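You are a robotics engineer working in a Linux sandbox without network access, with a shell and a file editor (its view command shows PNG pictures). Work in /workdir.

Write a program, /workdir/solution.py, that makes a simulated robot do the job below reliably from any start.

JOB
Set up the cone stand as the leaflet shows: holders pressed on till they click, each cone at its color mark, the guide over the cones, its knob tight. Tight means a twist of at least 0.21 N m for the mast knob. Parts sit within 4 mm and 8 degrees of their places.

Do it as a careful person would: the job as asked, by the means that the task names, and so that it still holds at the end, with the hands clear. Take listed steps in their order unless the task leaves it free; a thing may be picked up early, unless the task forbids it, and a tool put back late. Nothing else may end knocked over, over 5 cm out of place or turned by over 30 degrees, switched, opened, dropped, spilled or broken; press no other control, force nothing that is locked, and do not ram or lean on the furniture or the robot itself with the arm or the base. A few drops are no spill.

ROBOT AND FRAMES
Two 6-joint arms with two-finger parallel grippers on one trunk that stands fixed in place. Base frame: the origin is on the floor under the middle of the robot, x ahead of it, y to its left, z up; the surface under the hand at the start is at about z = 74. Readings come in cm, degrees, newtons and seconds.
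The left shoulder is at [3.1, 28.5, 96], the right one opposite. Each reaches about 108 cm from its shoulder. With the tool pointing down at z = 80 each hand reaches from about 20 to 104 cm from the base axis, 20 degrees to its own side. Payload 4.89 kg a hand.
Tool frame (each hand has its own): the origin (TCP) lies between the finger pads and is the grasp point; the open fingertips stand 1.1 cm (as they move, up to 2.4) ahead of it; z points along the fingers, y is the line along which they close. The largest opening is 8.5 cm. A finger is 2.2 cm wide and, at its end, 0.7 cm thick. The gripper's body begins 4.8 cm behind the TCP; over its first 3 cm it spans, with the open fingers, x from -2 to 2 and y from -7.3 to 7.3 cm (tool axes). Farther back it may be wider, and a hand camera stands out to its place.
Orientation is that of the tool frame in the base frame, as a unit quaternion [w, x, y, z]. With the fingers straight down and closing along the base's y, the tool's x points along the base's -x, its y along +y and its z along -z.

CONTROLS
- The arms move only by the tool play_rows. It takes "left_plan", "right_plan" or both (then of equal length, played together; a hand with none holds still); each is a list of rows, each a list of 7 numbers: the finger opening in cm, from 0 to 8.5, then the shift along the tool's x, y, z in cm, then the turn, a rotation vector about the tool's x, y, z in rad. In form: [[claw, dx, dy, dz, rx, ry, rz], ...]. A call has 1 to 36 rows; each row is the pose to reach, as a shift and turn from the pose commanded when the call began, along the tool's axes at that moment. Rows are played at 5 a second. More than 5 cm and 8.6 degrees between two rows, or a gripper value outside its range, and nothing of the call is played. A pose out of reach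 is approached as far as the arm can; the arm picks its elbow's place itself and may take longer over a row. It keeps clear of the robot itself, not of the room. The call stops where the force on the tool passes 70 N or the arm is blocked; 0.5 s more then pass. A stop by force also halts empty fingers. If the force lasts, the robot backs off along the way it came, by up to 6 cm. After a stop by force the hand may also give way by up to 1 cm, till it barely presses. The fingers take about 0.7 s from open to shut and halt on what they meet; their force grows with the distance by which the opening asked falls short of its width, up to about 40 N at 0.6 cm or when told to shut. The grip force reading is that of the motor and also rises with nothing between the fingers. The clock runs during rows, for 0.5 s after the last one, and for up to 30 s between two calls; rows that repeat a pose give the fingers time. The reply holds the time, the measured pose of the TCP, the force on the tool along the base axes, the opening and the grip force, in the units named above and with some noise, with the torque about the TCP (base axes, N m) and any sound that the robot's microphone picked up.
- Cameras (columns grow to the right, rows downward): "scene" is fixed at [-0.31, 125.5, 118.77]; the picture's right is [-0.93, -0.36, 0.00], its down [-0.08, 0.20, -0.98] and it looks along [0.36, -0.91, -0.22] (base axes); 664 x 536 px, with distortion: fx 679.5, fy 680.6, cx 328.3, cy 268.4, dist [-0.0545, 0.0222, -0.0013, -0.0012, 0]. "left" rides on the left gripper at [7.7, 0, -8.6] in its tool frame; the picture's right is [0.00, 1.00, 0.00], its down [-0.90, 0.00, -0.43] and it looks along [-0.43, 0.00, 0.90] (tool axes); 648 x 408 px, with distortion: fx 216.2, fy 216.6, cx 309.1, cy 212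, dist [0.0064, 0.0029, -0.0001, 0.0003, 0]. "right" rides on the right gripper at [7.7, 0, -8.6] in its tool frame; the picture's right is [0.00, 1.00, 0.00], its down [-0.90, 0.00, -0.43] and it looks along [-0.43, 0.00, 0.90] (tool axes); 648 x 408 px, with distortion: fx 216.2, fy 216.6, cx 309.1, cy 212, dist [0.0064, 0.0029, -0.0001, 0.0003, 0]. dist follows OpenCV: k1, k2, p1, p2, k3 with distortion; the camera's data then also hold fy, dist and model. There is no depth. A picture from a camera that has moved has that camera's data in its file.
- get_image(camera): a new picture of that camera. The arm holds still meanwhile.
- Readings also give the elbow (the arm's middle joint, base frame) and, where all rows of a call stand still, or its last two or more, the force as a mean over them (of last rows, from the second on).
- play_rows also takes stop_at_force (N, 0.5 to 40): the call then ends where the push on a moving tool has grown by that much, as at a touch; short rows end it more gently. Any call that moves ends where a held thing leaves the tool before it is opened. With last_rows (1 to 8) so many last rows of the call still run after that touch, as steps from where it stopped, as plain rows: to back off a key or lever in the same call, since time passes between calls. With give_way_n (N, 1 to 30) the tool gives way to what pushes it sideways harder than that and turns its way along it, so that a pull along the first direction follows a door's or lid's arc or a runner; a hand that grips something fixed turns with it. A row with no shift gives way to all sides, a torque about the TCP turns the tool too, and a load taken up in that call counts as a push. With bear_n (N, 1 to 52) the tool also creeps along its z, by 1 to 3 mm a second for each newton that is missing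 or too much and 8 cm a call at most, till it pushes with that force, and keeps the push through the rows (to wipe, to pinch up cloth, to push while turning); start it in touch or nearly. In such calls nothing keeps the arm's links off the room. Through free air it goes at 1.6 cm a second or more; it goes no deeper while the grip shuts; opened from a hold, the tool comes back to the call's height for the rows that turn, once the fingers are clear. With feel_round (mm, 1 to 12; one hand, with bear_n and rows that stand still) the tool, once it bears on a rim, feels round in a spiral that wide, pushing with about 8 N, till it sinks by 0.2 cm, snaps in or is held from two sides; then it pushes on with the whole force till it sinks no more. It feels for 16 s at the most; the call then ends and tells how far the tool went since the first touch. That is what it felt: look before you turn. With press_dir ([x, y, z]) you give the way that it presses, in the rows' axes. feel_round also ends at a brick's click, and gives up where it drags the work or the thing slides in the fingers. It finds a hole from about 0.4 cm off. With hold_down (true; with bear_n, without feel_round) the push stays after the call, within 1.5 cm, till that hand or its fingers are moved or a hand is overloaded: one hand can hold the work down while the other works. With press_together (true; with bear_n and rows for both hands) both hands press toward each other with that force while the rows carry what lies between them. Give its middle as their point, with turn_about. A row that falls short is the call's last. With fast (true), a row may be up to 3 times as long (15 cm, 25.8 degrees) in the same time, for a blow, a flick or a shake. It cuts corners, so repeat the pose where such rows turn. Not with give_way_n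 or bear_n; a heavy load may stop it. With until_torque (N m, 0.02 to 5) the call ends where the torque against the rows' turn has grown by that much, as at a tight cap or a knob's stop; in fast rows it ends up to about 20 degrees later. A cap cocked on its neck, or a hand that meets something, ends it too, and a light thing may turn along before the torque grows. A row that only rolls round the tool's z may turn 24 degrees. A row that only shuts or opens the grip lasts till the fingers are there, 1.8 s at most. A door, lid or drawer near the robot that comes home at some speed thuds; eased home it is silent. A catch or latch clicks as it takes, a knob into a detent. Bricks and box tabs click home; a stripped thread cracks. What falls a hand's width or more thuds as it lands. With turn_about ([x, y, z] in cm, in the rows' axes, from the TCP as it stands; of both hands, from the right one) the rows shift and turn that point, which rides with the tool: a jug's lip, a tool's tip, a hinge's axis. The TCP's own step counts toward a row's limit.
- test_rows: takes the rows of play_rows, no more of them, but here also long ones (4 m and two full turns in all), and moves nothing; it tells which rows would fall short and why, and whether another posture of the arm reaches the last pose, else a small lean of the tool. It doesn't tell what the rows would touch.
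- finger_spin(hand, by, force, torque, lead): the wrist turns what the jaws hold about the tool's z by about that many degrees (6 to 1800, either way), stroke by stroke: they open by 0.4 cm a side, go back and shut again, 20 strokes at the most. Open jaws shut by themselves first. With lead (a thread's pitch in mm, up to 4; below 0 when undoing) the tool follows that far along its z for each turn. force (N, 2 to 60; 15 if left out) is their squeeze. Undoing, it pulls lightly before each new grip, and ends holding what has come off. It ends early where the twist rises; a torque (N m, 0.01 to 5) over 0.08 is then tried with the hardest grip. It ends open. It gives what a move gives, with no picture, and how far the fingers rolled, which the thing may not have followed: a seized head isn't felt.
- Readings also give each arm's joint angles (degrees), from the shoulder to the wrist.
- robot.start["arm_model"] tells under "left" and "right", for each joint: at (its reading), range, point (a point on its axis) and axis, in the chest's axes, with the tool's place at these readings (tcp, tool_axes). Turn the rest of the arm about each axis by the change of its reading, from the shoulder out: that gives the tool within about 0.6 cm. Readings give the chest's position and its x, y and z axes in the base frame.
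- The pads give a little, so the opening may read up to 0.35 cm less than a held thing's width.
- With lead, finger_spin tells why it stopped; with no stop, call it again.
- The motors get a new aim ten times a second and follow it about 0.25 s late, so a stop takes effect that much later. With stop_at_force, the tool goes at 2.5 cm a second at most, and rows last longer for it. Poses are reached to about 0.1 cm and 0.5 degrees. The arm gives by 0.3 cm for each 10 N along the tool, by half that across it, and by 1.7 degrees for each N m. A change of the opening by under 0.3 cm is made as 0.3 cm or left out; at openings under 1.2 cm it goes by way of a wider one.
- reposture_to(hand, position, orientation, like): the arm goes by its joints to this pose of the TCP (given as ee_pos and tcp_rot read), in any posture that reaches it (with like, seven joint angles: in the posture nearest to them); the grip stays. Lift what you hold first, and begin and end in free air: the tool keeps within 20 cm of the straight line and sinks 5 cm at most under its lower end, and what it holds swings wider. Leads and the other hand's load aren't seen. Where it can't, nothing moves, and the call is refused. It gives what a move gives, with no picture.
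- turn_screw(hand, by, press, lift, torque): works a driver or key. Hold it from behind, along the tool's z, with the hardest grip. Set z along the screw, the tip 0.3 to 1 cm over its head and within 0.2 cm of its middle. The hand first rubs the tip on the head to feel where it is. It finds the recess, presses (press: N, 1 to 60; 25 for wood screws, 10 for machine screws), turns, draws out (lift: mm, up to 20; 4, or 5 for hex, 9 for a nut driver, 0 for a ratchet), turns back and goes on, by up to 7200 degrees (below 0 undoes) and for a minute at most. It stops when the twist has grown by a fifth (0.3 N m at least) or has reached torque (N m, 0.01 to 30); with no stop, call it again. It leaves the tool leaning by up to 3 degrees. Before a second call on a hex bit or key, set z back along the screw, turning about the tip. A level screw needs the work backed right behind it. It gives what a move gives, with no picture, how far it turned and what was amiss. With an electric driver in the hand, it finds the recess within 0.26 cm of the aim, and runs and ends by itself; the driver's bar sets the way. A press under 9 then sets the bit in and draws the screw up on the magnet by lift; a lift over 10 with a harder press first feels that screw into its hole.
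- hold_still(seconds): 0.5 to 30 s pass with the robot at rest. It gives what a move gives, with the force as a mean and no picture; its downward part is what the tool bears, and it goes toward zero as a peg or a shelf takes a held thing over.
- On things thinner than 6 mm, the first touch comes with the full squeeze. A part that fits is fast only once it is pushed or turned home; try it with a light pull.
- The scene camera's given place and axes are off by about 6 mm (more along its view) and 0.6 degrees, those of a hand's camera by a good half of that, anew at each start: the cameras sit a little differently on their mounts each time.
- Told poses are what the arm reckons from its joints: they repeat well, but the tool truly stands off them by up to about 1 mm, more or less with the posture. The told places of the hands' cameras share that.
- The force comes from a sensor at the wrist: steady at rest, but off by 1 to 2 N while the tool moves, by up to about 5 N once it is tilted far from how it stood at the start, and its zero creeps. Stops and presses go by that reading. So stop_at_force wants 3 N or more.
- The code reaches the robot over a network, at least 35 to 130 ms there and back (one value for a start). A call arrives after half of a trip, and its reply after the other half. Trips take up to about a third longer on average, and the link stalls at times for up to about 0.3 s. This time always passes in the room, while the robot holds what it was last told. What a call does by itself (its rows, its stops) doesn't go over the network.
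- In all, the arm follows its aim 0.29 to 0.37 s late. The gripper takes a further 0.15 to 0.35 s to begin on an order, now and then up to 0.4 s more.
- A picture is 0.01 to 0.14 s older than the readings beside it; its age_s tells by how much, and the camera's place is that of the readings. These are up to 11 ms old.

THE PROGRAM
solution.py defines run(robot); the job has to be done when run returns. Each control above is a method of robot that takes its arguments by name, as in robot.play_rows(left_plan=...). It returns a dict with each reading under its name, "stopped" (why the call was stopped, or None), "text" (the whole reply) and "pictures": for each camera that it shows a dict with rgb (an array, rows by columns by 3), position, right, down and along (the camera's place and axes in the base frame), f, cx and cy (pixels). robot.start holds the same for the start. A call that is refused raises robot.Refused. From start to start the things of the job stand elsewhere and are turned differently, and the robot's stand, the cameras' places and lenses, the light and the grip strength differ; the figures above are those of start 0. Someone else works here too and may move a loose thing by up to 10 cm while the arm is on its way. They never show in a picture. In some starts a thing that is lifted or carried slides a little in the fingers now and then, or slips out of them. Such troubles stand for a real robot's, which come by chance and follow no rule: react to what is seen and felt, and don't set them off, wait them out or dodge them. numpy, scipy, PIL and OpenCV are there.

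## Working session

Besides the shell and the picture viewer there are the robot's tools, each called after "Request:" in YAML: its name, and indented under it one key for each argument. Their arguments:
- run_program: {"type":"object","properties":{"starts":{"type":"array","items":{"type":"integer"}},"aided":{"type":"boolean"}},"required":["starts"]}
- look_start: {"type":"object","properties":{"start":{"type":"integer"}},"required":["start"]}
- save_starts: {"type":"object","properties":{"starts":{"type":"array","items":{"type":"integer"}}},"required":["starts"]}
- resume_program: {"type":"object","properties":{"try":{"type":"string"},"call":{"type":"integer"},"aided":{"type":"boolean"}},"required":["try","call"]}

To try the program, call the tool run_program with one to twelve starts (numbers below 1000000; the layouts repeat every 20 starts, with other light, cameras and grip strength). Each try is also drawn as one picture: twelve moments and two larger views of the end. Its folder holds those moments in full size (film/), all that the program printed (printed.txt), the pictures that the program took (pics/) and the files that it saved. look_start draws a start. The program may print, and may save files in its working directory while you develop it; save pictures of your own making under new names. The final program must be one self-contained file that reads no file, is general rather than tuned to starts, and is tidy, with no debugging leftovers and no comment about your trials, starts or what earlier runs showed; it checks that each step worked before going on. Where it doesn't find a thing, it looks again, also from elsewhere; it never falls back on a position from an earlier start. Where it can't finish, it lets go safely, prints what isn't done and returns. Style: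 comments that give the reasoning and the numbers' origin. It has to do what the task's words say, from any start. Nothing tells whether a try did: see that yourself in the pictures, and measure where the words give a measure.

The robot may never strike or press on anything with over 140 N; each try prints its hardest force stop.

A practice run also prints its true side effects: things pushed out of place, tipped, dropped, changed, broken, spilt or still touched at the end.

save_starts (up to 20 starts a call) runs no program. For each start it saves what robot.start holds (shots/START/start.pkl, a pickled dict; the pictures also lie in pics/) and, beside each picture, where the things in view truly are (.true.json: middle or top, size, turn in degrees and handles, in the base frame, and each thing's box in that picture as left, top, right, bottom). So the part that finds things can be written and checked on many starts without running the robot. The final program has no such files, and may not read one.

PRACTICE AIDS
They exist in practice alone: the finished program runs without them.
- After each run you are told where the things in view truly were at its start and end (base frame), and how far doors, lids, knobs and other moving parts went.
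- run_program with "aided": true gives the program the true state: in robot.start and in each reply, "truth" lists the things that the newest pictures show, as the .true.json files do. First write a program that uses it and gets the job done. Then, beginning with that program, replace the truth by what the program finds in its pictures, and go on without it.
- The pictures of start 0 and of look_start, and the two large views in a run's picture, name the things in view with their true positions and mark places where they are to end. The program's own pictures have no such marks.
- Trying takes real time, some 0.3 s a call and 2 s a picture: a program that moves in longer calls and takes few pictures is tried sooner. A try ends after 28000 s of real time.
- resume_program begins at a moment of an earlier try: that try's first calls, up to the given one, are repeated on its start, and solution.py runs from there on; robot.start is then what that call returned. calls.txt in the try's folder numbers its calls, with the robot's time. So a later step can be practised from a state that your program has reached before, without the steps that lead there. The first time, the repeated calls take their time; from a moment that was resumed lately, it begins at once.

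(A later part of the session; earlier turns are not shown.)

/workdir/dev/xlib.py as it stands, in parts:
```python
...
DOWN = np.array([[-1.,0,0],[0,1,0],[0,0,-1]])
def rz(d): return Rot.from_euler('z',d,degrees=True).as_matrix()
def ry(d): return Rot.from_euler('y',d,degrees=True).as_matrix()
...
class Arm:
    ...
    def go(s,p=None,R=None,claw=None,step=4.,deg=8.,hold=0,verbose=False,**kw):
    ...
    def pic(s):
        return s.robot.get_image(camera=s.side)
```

Request:
run_program:
  starts: [0]
  aided: true

```text
start 0: the program ran to its end; ended at 42 s after 40 calls; force stops 0; side effects: none; picture: runs/005_start0/film.png
truly, at the start (base frame, cm): cone stand base middle [62.6, 6.7, 78.7], turned -90.0 degrees; thread cone middle [59.7, 44.8, 80.6], turned 145.0 degrees; thread cone middle [50.7, 28.5, 80.6], turned 177.0 degrees; thread cone middle [60.8, 30.3, 80.6], turned 144.0 degrees; thread cone middle [47.8, 43.5, 80.6], turned 114.0 degrees; lower mast middle [66.7, -15.3, 81.9], turned -90.0 degrees; mast rod middle [66.8, -23.3, 82.7], turned -90.0 degrees; thread guide middle [47.0, 6.6, 77.0], turned -90.0 degrees; cone holder middle [46.5, -26.8, 77.1], turned 90.0 degrees; cone holder middle [42.8, -34.9, 77.1], turned 17.0 degrees; cone holder middle [56.5, -16.0, 77.1], turned 45.0 degrees; cone holder middle [59.7, -30.9, 77.1], turned 136.0 degrees; mast knob middle [48.7, -11.9, 75.8], turned 90.0 degrees; cone stand board middle [56.0, 6.6, 75.6], turned -90.0 degrees; cone stand leaflet middle [86.6, 5.5, 87.3], turned -85.0 degrees
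truly, at the end (base frame, cm): cone stand base middle [62.6, 6.7, 78.7], turned -90.0 degrees; thread cone middle [59.7, 44.8, 80.6], turned 145.0 degrees; thread cone middle [50.7, 28.5, 80.6], turned 177.0 degrees; thread cone middle [60.8, 30.3, 80.6], turned 144.0 degrees; thread cone middle [47.8, 43.5, 80.6], turned 114.0 degrees; lower mast middle [66.7, -15.3, 81.9], turned -90.0 degrees; mast rod middle [66.8, -23.3, 82.7], turned -90.0 degrees; thread guide middle [47.0, 6.6, 77.0], turned -90.0 degrees; cone holder middle [46.5, -26.8, 77.1], turned 90.0 degrees; cone holder middle [42.8, -34.9, 77.1], turned 17.0 degrees; cone holder middle [56.5, -16.0, 77.1], turned 45.0 degrees; cone holder middle [59.7, -30.9, 77.1], turned 136.0 degrees; mast knob middle [48.7, -11.9, 75.8], turned 90.0 degrees; cone stand board middle [56.0, 6.6, 75.6], turned -90.0 degrees
cone_a [52.35 28.42 90.35] ['stopped', 'text', 'taken', 'truth', 'pictures']
base_a [60.65  9.98 86.39] ['stopped', 'text', 'taken', 'truth', 'pictures']
base_b [67.81  6.66 86.86] ['stopped', 'text', 'taken', 'truth', 'pictures']
guide_a [49.22  6.57 81.95] ['stopped', 'text', 'taken', 'truth', 'pictures']
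guide_side [47.98  6.55 85.99] ['stopped', 'text', 'taken', 'truth', 'pictures']
cone_side [43.72 28.   92.02] ['stopped', 'text', 'taken', 'truth', 'pictures']
masts_a [ 67.45 -19.03  94.83] ['stopped', 'text', 'taken', 'truth', 'pictures']
masts_b [ 69.83 -23.33  92.91] ['stopped', 'text', 'taken', 'truth', 'pictures']
masts_c [ 69.94 -15.32  92.95] ['stopped', 'text', 'taken', 'truth', 'pictures']
holder_a [ 57.74 -16.    83.98] ['stopped', 'text', 'taken', 'truth', 'pictures']
knob_a [ 50.27 -11.9   80.61] ['stopped', 'text', 'taken', 'truth', 'pictures']
masts_side [ 59.94 -19.31  92.  ] ['stopped', 'text', 'taken', 'truth', 'pictures']
masts_side2 [ 59.94 -23.29  96.97] ['stopped', 'text', 'taken', 'truth', 'pictures']
holder_side [ 45.91 -15.01  86.09] ['stopped', 'text', 'taken', 'truth', 'pictures']
```

```bash
cd /workdir; ls runs/005_start0 runs/005_start0/pics | tr '\n' ' '; cat > dev/pk.py <<'E'
import cv2,sys,numpy as np,pickle
out,cols,sc,rot,crop=sys.argv[1],int(sys.argv[2]),float(sys.argv[3]),int(sys.argv[4]),sys.argv[5]
ims=[]
for f in sys.argv[6:]:
    im=pickle.load(open(f,'rb'))['rgb'][:,:,::-1].copy()
    if crop!='-':
        x0,y0,x1,y1=map(int,crop.split(',')); im=im[y0:y1,x0:x1]
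    if rot: im=im[::-1,::-1]
    im=cv2.resize(im,None,fx=sc,fy=sc,interpolation=cv2.INTER_CUBIC)
    im=(255*(im/255.)**0.75).astype(np.uint8)
    cv2.putText(im,f.split('/')[-1][:-4],(3,14),0,0.5,(0,255,255),1)
    ims.append(im)
while len(ims)%cols: ims.append(ims[0]*0)
cv2.imwrite(out,np.vstack([np.hstack(ims[i:i+cols]) for i in range(0,len(ims),cols)]))
E
cd runs/005_start0; python3 ../../dev/pk.py /tmp/a.png 3 2 1 150,60,470,330 cone_a.pkl base_b.pkl guide_a.pkl masts_a.pkl masts_b.pkl masts_c.pkl holder_a.pkl knob_a.pkl base_a.pkl;  python3 ../../dev/pk.py /tmp/b.png 2 1.6 1 40,0,600,300 guide_side.pkl masts_side.pkl masts_side2.pkl holder_side.pkl cone_side.pkl base_a.pkl
```

```text
runs/005_start0: base_a.pkl base_b.pkl calls.txt cone_a.pkl cone_side.pkl film film.png guide_a.pkl guide_side.pkl holder_a.pkl holder_side.pkl knob_a.pkl masts_a.pkl masts_b.pkl masts_c.pkl masts_side.pkl masts_side2.pkl pics printed.txt solution.py  runs/005_start0/pics: 000_left.json 000_left.png 000_right.json 000_right.png 000_scene.json 000_scene.png 003_left.json 003_left.png 007_left.json 007_left.png 009_left.json 009_left.png 012_left.json 012_left.png 016_left.json 016_left.png 019_left.json 019_left.png 024_right.json 024_right.png 027_right.json 027_right.png 029_right.json 029_right.png 032_right.json 032_right.png 036_right.json 036_right.png 039_right.json 039_right.png 042_right.json 042_right.png 045_right.json 045_right.png 
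```

View /tmp/a.png

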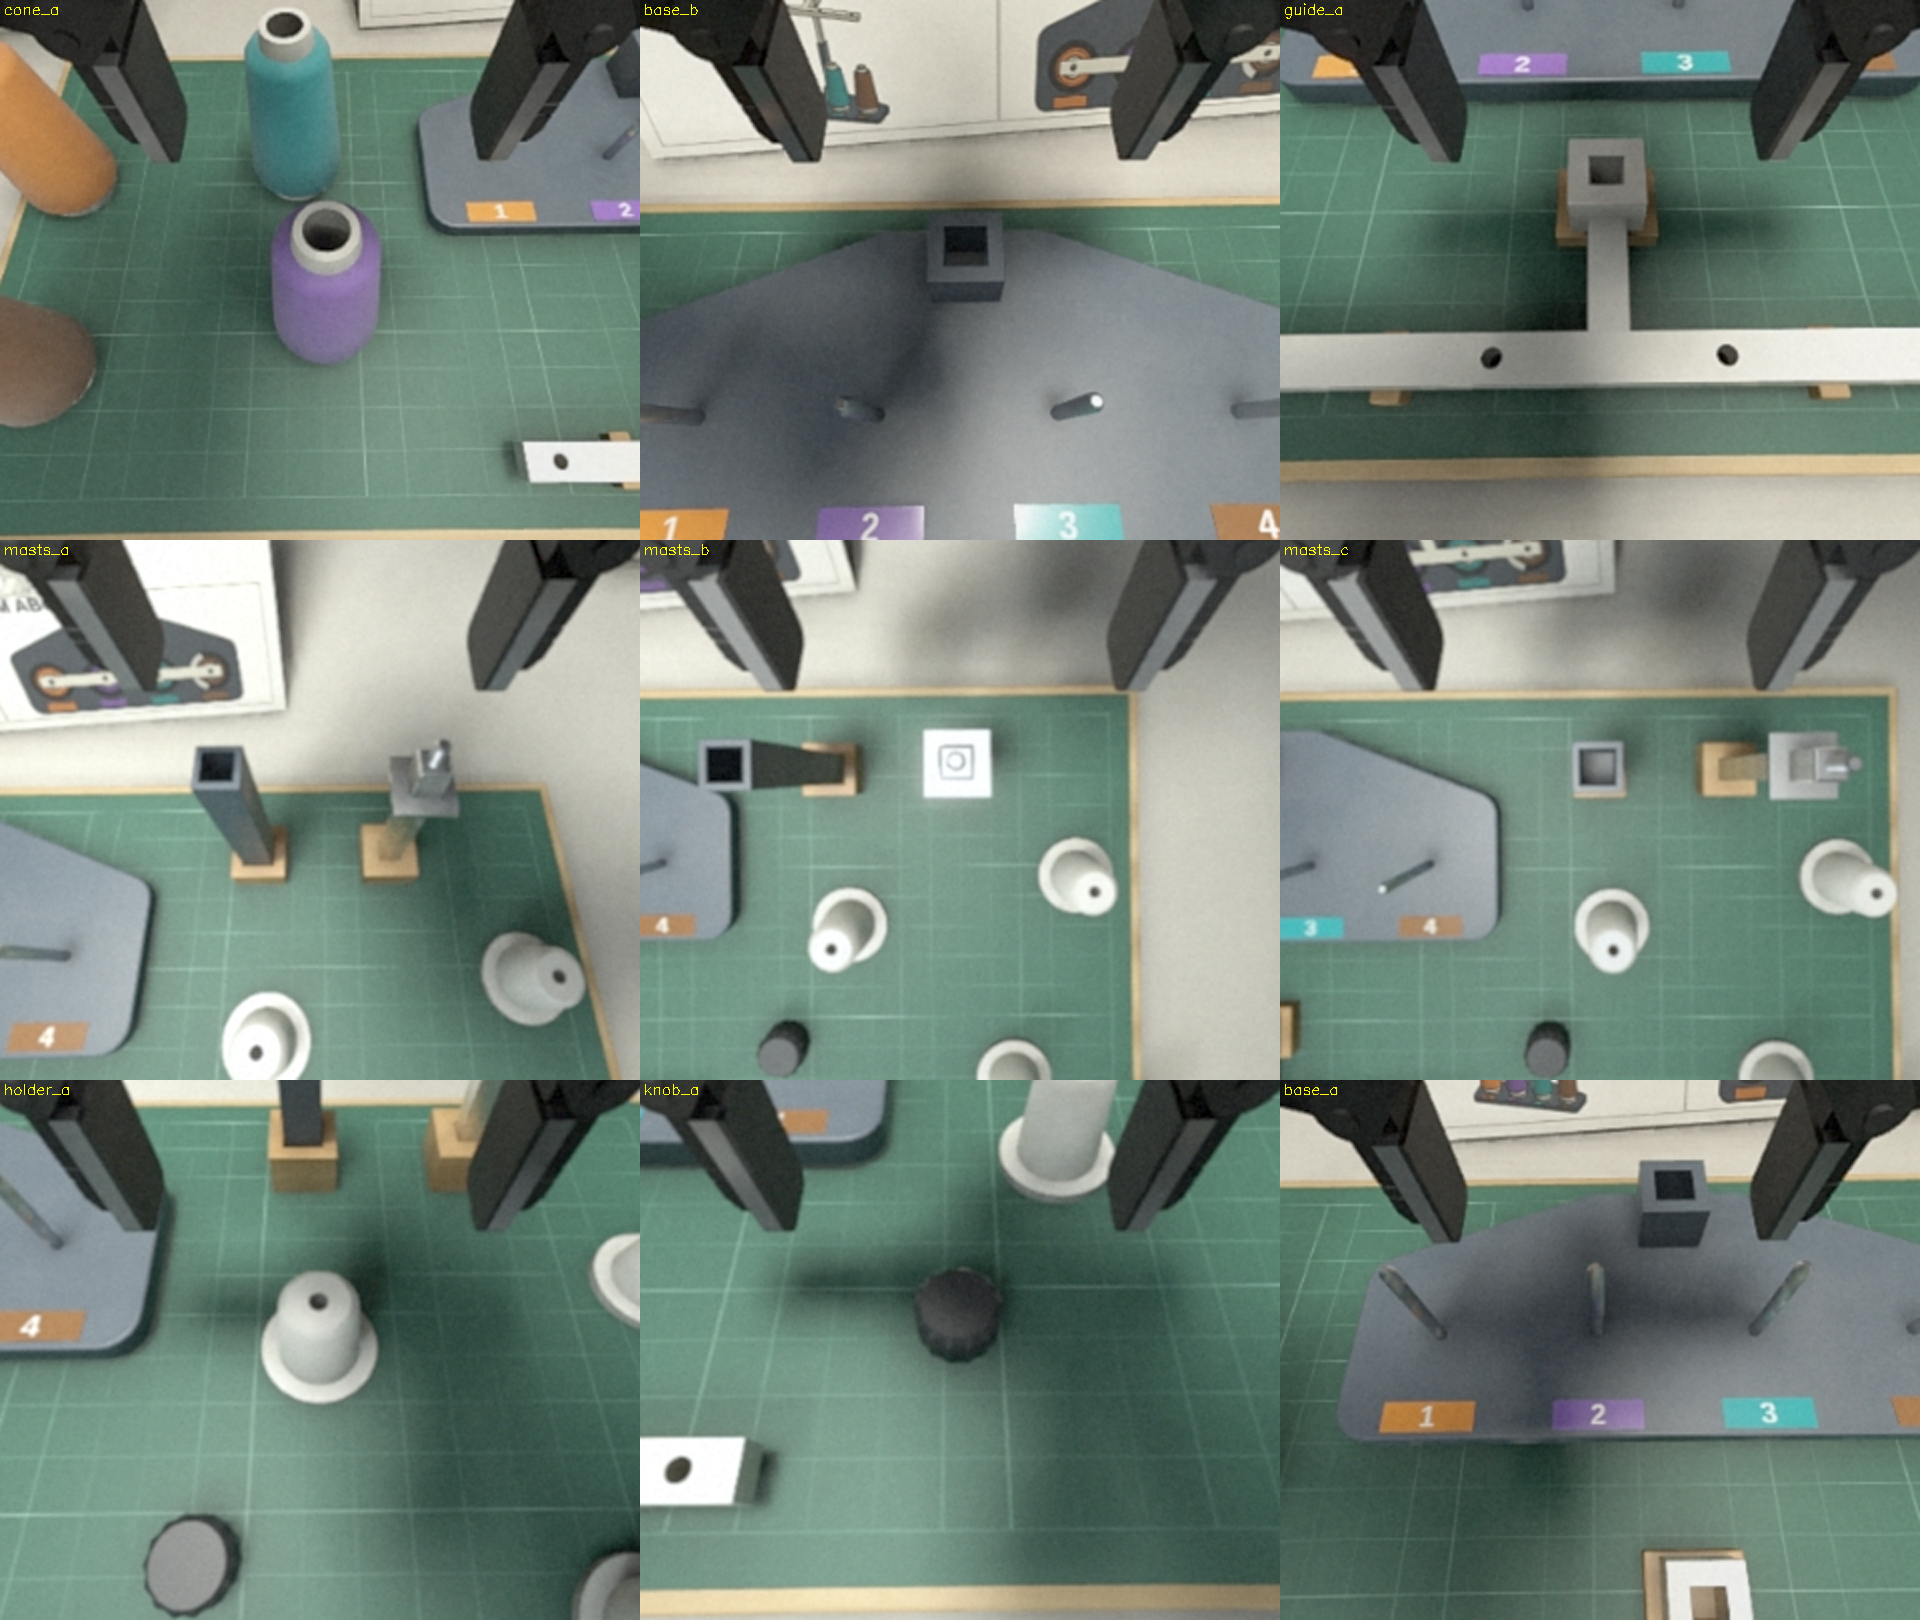

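View /tmp/b.png

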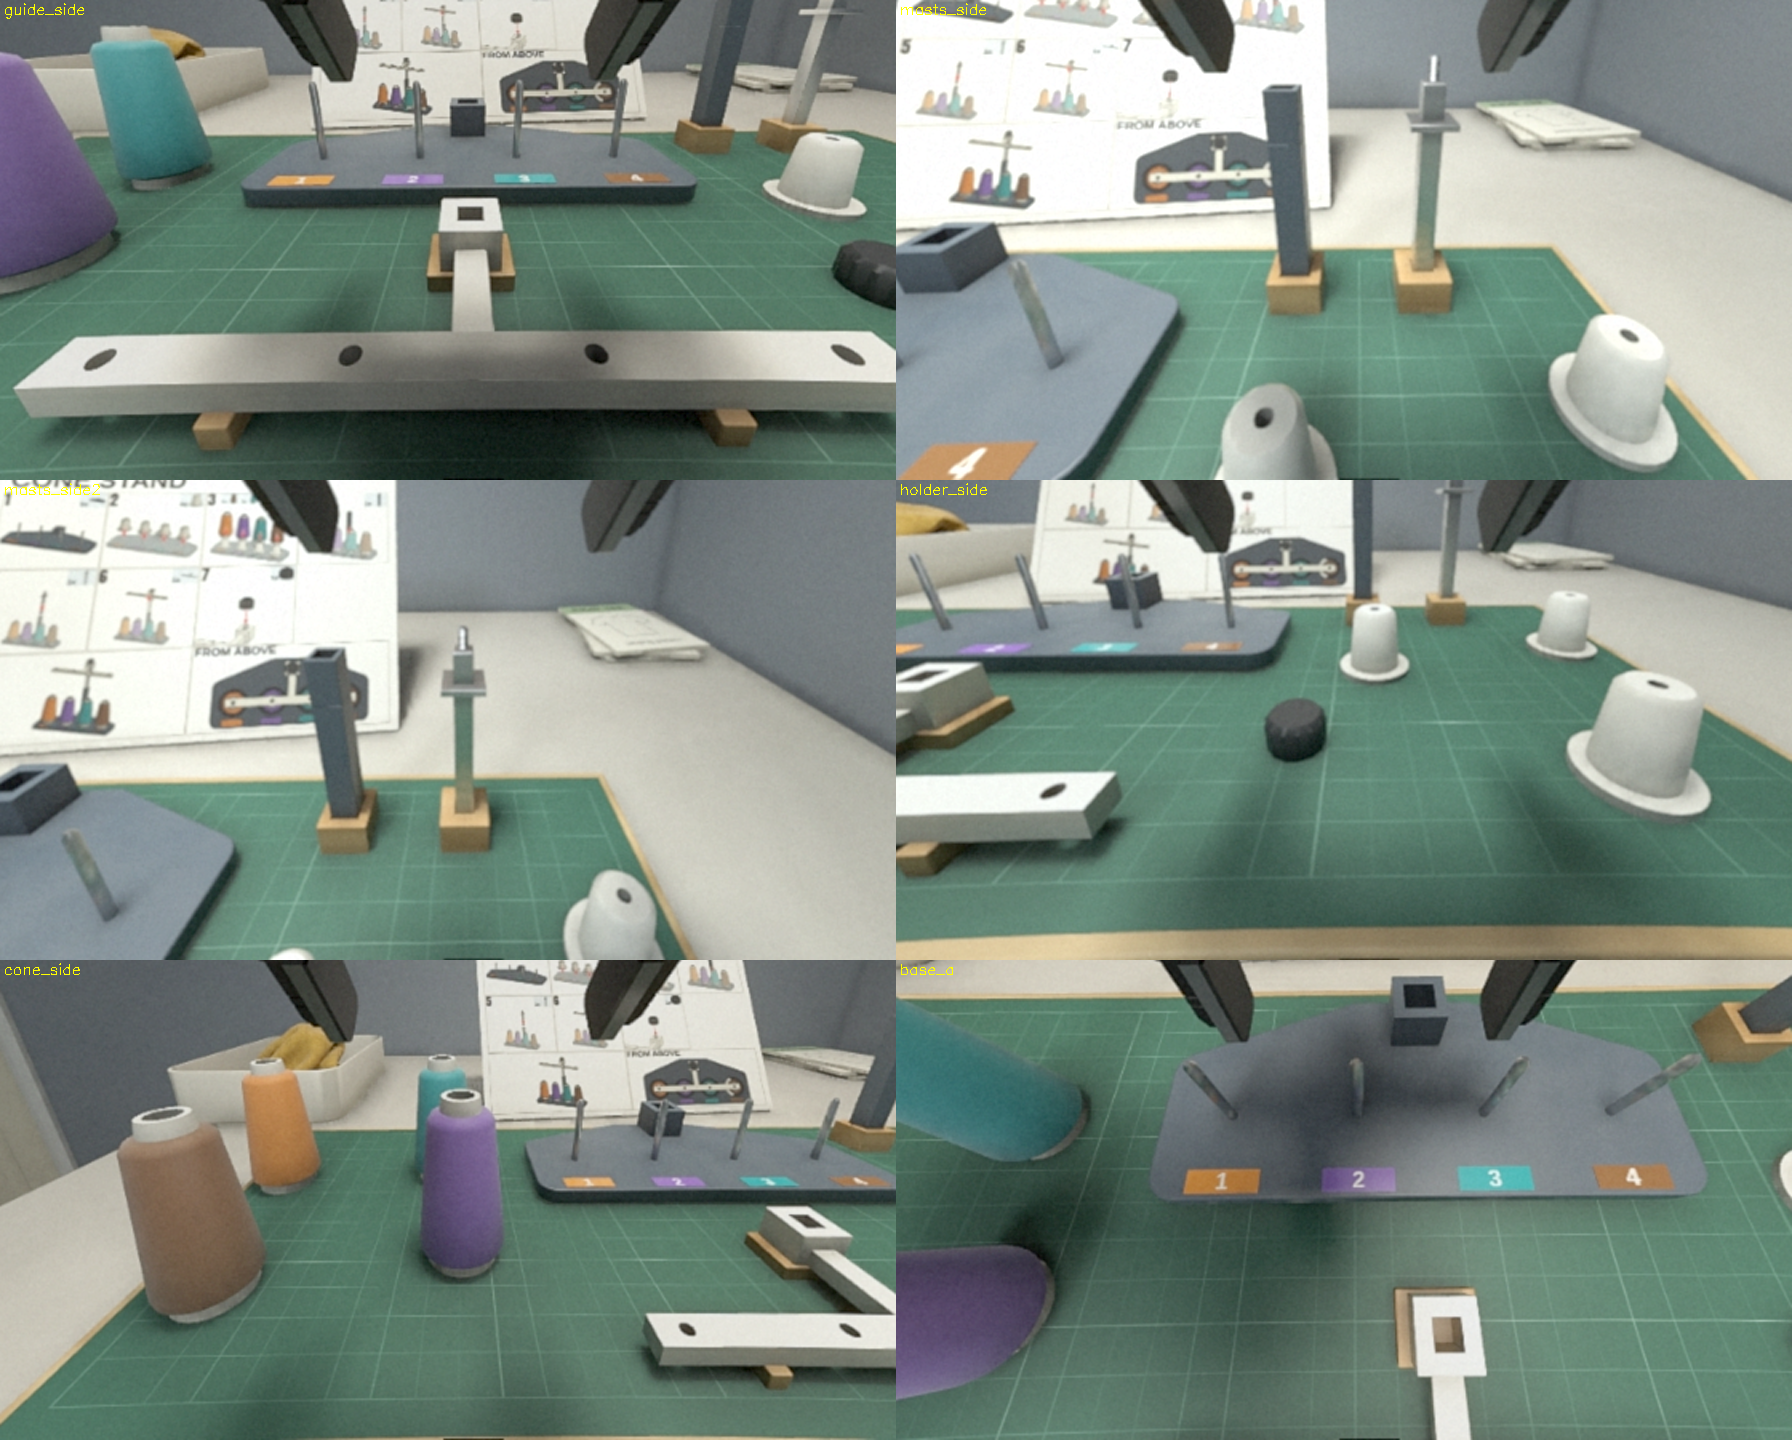

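```bash
cd /workdir/dev; cat > e3.py <<'E'
def run(robot):
    L=Arm(robot,'left'); A=Arm(robot,'right')
    out=[]
    def shot(a,name):
        r=a.pic(); out.append((name,a.side,r['pictures'][a.side],a.p.copy(),a.R.copy()))
    for yaw in (0,60,120,-60,-120):
        L.go([54,6.6,92],rz(yaw)@DOWN,hold=2); shot(L,'L%d'%yaw)
    L.go([54,6.6,92],DOWN)
    for yaw in (0,70,-70,-140):
        L.go([63,6.6,88],rz(yaw)@DOWN,hold=2); shot(L,'Lb%d'%yaw)
    for yaw in (-70,0,70):
        L.go([49,6.6,83],rz(yaw)@DOWN,hold=2); shot(L,'Lg%d'%yaw)
    L.go([52,6.6,92],ry(-30)@DOWN,hold=2); shot(L,'Lt1')
    L.go([56,6.6,88],ry(-50)@DOWN,hold=2); shot(L,'Lt2')
    L.go([56,6.6,94],ry(25)@DOWN,hold=2); shot(L,'Lt3')
    L.go([52,20,98],DOWN)
    for yaw in (0,70,-70):
        L.go([50.7,28.5,92],rz(yaw)@DOWN,hold=2); shot(L,'Lc%d'%yaw)
    L.go([45,28.5,95],ry(-30)@DOWN,hold=2); shot(L,'Lct')
    L.go([50,40,105],DOWN)
    A.go([54,-10,100],DOWN)
    for yaw in (0,60,120,-60,-120):
        A.go([52,-4,92],rz(yaw)@DOWN,hold=2); shot(A,'R%d'%yaw)
    A.go([52,-4,92],DOWN)
    A.go([50,-4,92],ry(-30)@DOWN,hold=2); shot(A,'Rt1')
    A.go([54,-4,94],ry(25)@DOWN,hold=2); shot(A,'Rt3')
    for yaw in (0,70,-50):
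        A.go([56.5,-16,85],rz(yaw)@DOWN,hold=2); shot(A,'Rh%d'%yaw)
    A.go([49,-12,86],DOWN)
    for yaw in (0,70):
        A.go([48.7,-11.9,81],rz(yaw)@DOWN,hold=2); shot(A,'Rk%d'%yaw)
    A.go([55,-19,96],DOWN)
    for yaw in (0,70,-70):
        A.go([66.7,-19.3,95],rz(yaw)@DOWN,hold=2); shot(A,'Rm%d'%yaw)
    A.go([63,-19.3,96],ry(-30)@DOWN,hold=2); shot(A,'Rmt')
    A.go([61,-19.3,93],ry(-55)@DOWN,hold=2); shot(A,'Rmt2')
    A.go([50,-30,100],DOWN)
    pickle.dump(out,open('views.pkl','wb'))
E
cat xlib.py e3.py > ../solution.py
```

```text
(no output)
```

Request:
run_program:
  starts: [0]
  aided: true

```text
start 0: the program ran to its end; ended at 132 s after 80 calls; force stops 0; side effects: none; picture: runs/006_start0/film.png
truly, at the start (base frame, cm): cone stand base middle [62.6, 6.7, 78.7], turned -90.0 degrees; thread cone middle [59.7, 44.8, 80.6], turned 145.0 degrees; thread cone middle [50.7, 28.5, 80.6], turned 177.0 degrees; thread cone middle [60.8, 30.3, 80.6], turned 144.0 degrees; thread cone middle [47.8, 43.5, 80.6], turned 114.0 degrees; lower mast middle [66.7, -15.3, 81.9], turned -90.0 degrees; mast rod middle [66.8, -23.3, 82.7], turned -90.0 degrees; thread guide middle [47.0, 6.6, 77.0], turned -90.0 degrees; cone holder middle [46.5, -26.8, 77.1], turned 90.0 degrees; cone holder middle [42.8, -34.9, 77.1], turned 17.0 degrees; cone holder middle [56.5, -16.0, 77.1], turned 45.0 degrees; cone holder middle [59.7, -30.9, 77.1], turned 136.0 degrees; mast knob middle [48.7, -11.9, 75.8], turned 90.0 degrees; cone stand board middle [56.0, 6.6, 75.6], turned -90.0 degrees; cone stand leaflet middle [86.6, 5.5, 87.3], turned -85.0 degrees
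truly, at the end (base frame, cm): cone stand base middle [62.6, 6.7, 78.7], turned -90.0 degrees; thread cone middle [59.7, 44.8, 80.6], turned 145.0 degrees; thread cone middle [50.7, 28.5, 80.6], turned 177.0 degrees; thread cone middle [60.8, 30.3, 80.6], turned 144.0 degrees; thread cone middle [47.8, 43.5, 80.6], turned 114.0 degrees; lower mast middle [66.7, -15.3, 81.9], turned -90.0 degrees; mast rod middle [66.8, -23.3, 82.7], turned -90.0 degrees; thread guide middle [47.0, 6.6, 77.0], turned -90.0 degrees; cone holder middle [46.5, -26.8, 77.1], turned 90.0 degrees; cone holder middle [42.8, -34.9, 77.1], turned 17.0 degrees; cone holder middle [56.5, -16.0, 77.1], turned 45.0 degrees; cone holder middle [59.7, -30.9, 77.1], turned 136.0 degrees; mast knob middle [48.7, -11.9, 75.8], turned 90.0 degrees; cone stand board middle [56.0, 6.6, 75.6], turned -90.0 degrees
```

```bash
cd /workdir/dev; cat > m0.py <<'E'
import numpy as np, cv2, pickle
from scipy.spatial.transform import Rotation as Rot
from scipy.optimize import least_squares
np.set_printoptions(precision=3,suppress=True,linewidth=150)
V=pickle.load(open('../runs/006_start0/views.pkl','rb'))
def pose(pic,c):
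    R=np.stack([pic['right'],pic['down'],pic['along']],1); u,_,vt=np.linalg.svd(R); R=u@vt
    return pic['position']+R@c[:3], R@Rot.from_rotvec(c[3:]).as_matrix()
def proj(pic,c,P):
    p,R=pose(pic,c); q=(np.asarray(P)-p)@R; x=q[...,0]/q[...,2]; y=q[...,1]/q[...,2]
    k1,k2,p1,p2,k3=pic['dist']; r=x*x+y*y; d=1+k1*r+k2*r*r
    return np.stack([pic['f']*(x*d+2*p1*x*y+p2*(r+2*x*x))+pic['cx'],pic['fy']*(y*d+p1*(r+2*y*y)+2*p2*x*y)+pic['cy']],-1)
def rect(pic,c,o,ax,ay,w,h,res):
    u,v=np.meshgrid(np.arange(-w/2,w/2+1e-6,res),np.arange(-h/2,h/2+1e-6,res))
    P=np.array(o)+u[...,None]*np.array(ax)+v[...,None]*np.array(ay)
    m=proj(pic,c,P).astype(np.float32)
    return cv2.remap(pic['rgb'],m[...,0],m[...,1],cv2.INTER_CUBIC)
def dot(pic,c,P):
    res=0.03
    g=rect(pic,c,P,[1,0,0],[0,1,0],2.4,2.4,res).mean(2).astype(np.float32)
    r=cv2.GaussianBlur(g,(0,0),16)-cv2.GaussianBlur(g,(0,0),6)
    yy,xx=np.mgrid[:g.shape[0],:g.shape[1]]; r[np.hypot(xx-40,yy-40)>22]=0
    y,x=np.unravel_index(r.argmax(),r.shape)
    if r.max()<20: return None
    d=np.hypot(xx-x,yy-y); ring=g[(d>16)&(d<20)]
    if ring.min()<0.7*np.median(ring) : return None
    w=np.clip(g[d<4].mean()*0.5+0.5*np.median(ring)-g,0,None)*(d<16); w=np.minimum(w,w.max()*0.4)
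    x=(w*xx).sum()/w.sum(); y=(w*yy).sum()/w.sum()
    return proj(pic,c,np.array(P)+[(x-40)*res,(y-40)*res,0])
if __name__=='__main__':
  cal={}
  for side in('left','right'):
    P0=np.array([[43.5,6.6+d,77.3] for d in(-10.8,-3.6,3.6,10.8)]+[[46.5,-26.8,79.4],[42.8,-34.9,79.4],[56.5,-16,79.4],[59.7,-30.9,79.4]])
    c=np.zeros(6); P=P0.copy()
    for it in range(3):
        obs=[]
        for n,s,pic,_,_ in V:
            if s!=side: continue
            for i in range(len(P)):
                uv=proj(pic,c,P[i]); 
                if (P[i]-pic['position'])@pic['along']<3 or not(10<uv[0]<638 and 10<uv[1]<400) or np.linalg.norm(P[i]-pic['position'])>32: continue
                d=dot(pic,c,P[i])
                if d is not None: obs.append((pic,i,d,n))
        def f(x): return np.concatenate([proj(p,x[:6],x[6:].reshape(-1,3)[i])-d for p,i,d,_ in obs]+[(x[6:]-P0.ravel())*0.01])
        r=least_squares(f,np.r_[c,P.ravel()],loss='soft_l1',f_scale=0.3); c=r.x[:6]; P=r.x[6:].reshape(-1,3)
    e=r.fun[:2*len(obs)].reshape(-1,2)
    print(side,len(obs),c[:3],np.degrees(c[3:]),np.median(np.abs(e)),np.abs(e).max()); print(P)
    for n in dict.fromkeys(o[3] for o in obs):
        k=[j for j,o in enumerate(obs) if o[3]==n]; print(n,len(k),e[k].mean(0),end='; ')
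    print(); cal[side]=c
  pickle.dump(cal,open('cal0.pkl','wb'))
E
python3 m0.py
```

```text
left 46 [ 0.19  -0.145 -0.738] [-0.067  0.331  0.261] 0.10207482037968418 0.36866824254343555
[[ 43.625  -4.757  77.072]
 [ 43.564   2.741  77.069]
 [ 43.509  10.241  77.063]
 [ 43.452  17.737  77.076]
 [ 46.5   -26.8    79.4  ]
 [ 42.8   -34.9    79.4  ]
 [ 56.486 -16.048  79.44 ]
 [ 59.7   -30.9    79.4  ]]
L0 4 [0.119 0.054]; L60 4 [0.07  0.078]; L120 3 [-0.007  0.082]; L-60 4 [-0.132  0.063]; L-120 3 [-0.021  0.143]; Lb70 3 [-0.071 -0.138]; Lb-70 3 [0.048 0.093]; Lg-70 3 [ 0.333 -0.085]; Lg0 5 [-0.161 -0.122]; Lg70 3 [-0.159  0.124]; Lt1 1 [0.068 0.08 ]; Lt3 4 [ 0.136 -0.117]; Lc0 2 [ 0.113 -0.025]; Lc70 1 [ 0.175 -0.062]; Lc-70 1 [0.212 0.089]; Lct 2 [-0.218 -0.093]; 
right 51 [-0.157 -0.216  0.129] [0.062 0.099 0.063] 0.10939305014563416 9.059558387805993
[[ 43.733  -4.764  77.156]
 [ 43.681   2.721  77.183]
 [ 43.62   10.217  77.164]
 [ 43.562  17.695  77.159]
 [ 46.604 -26.888  79.466]
 [ 42.862 -34.951  79.452]
 [ 56.621 -16.12   79.47 ]
 [ 59.825 -30.993  79.48 ]]
R0 6 [0.012 0.045]; R60 4 [0.044 0.065]; R120 3 [0.17  0.022]; R-60 3 [ 0.005 -0.032]; R-120 4 [-0.055  0.068]; Rt1 4 [0.02 0.01]; Rt3 2 [0.069 0.104]; Rh0 3 [ 0.263 -0.179]; Rh70 1 [-0.044  0.115]; Rh-50 4 [ 0.027 -0.12 ]; Rk0 5 [1.591 0.507]; Rk70 2 [-0.286  0.058]; Rm0 2 [-0.012  0.128]; Rm70 3 [ 0.12  -0.003]; Rm-70 2 [ 0.108 -0.113]; Rmt 2 [-0.032 -0.061]; Rmt2 1 [-0.252  0.226]; 
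```

```bash
cd /workdir/dev; cat > m1.py <<'E'
from m0 import *
cal=pickle.load(open('cal0.pkl','rb'))
D={n:(s,p) for n,s,p,_,_ in V}
for n,s in [('guide_side','left'),('cone_side','left'),('masts_side','right'),('masts_side2','right'),('holder_side','right'),('masts_b','right'),('masts_c','right'),('base_b','left')]:
    D[n]=(s,pickle.load(open(f'../runs/005_start0/{n}.pkl','rb')))
def view(n,o,ax,ay,w,h,res,g=0.7):
    s,p=D[n]; im=rect(p,cal[s],o,ax,ay,w,h,res)[:,:,::-1].copy(); im=(255*(im/255.)**g).astype(np.uint8)
    ia=np.argmax(np.abs(ax)); ib=np.argmax(np.abs(ay))
    for k in range(-int(w/2),int(w/2)+1):
        x=int(round((k+w/2)/res)); cv2.line(im,(x,0),(x,12),(0,255,255),1); cv2.line(im,(x,im.shape[0]-8),(x,im.shape[0]),(0,255,255),1)
        for j in range(-int(h/2),int(h/2)+1):
            y=int(round((j+h/2)/res)); cv2.circle(im,(x,y),1,(0,0,255),-1)
    for j in range(-int(h/2),int(h/2)+1):
        y=int(round((j+h/2)/res)); cv2.putText(im,'%.1f'%(o[ib]+j*ay[ib]),(0,y+4),0,0.35,(0,255,255),1)
    cv2.putText(im,n,(30,25),0,0.45,(0,255,255),1)
    return im
def row(ims):
    h=max(i.shape[0] for i in ims); return np.hstack([cv2.copyMakeBorder(i,0,h-i.shape[0],0,4,0) for i in ims])
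def col(ims):
    w=max(i.shape[1] for i in ims); return np.vstack([cv2.copyMakeBorder(i,0,4,0,w-i.shape[1],0) for i in ims])
if __name__=='__main__':
    Y=[0,-1,0];Z=[0,0,-1];X=[-1,0,0]
    a=row([view('Rmt2',[66.9-0.6,-23.4,83],Y,Z,4,18,0.025),view('Rmt2',[66.8-0.9,-15.4,83],Y,Z,4,18,0.025),view('cone_side',[50.7,28.5,81],Y,Z,8,16,0.025),
       col([view('holder_side',[46.6,-26.9,77],Y,Z,8,8,0.025),view('Lt2',[61,2.9,79],Y,Z,8,9,0.025)]),
       col([view('Lt2',[66,6.6,77],Y,Z,8,8,0.025),view('guide_side',[48.7,6.6,77],Y,Z,8,8,0.025)])])
    b=view('Lb0',[62.6,6.6,76.3],Y,X,34,16,0.025)
    cv2.imwrite('/tmp/a.png',col([a,b]))
E
python3 m1.py
```

```text
(no output)
```

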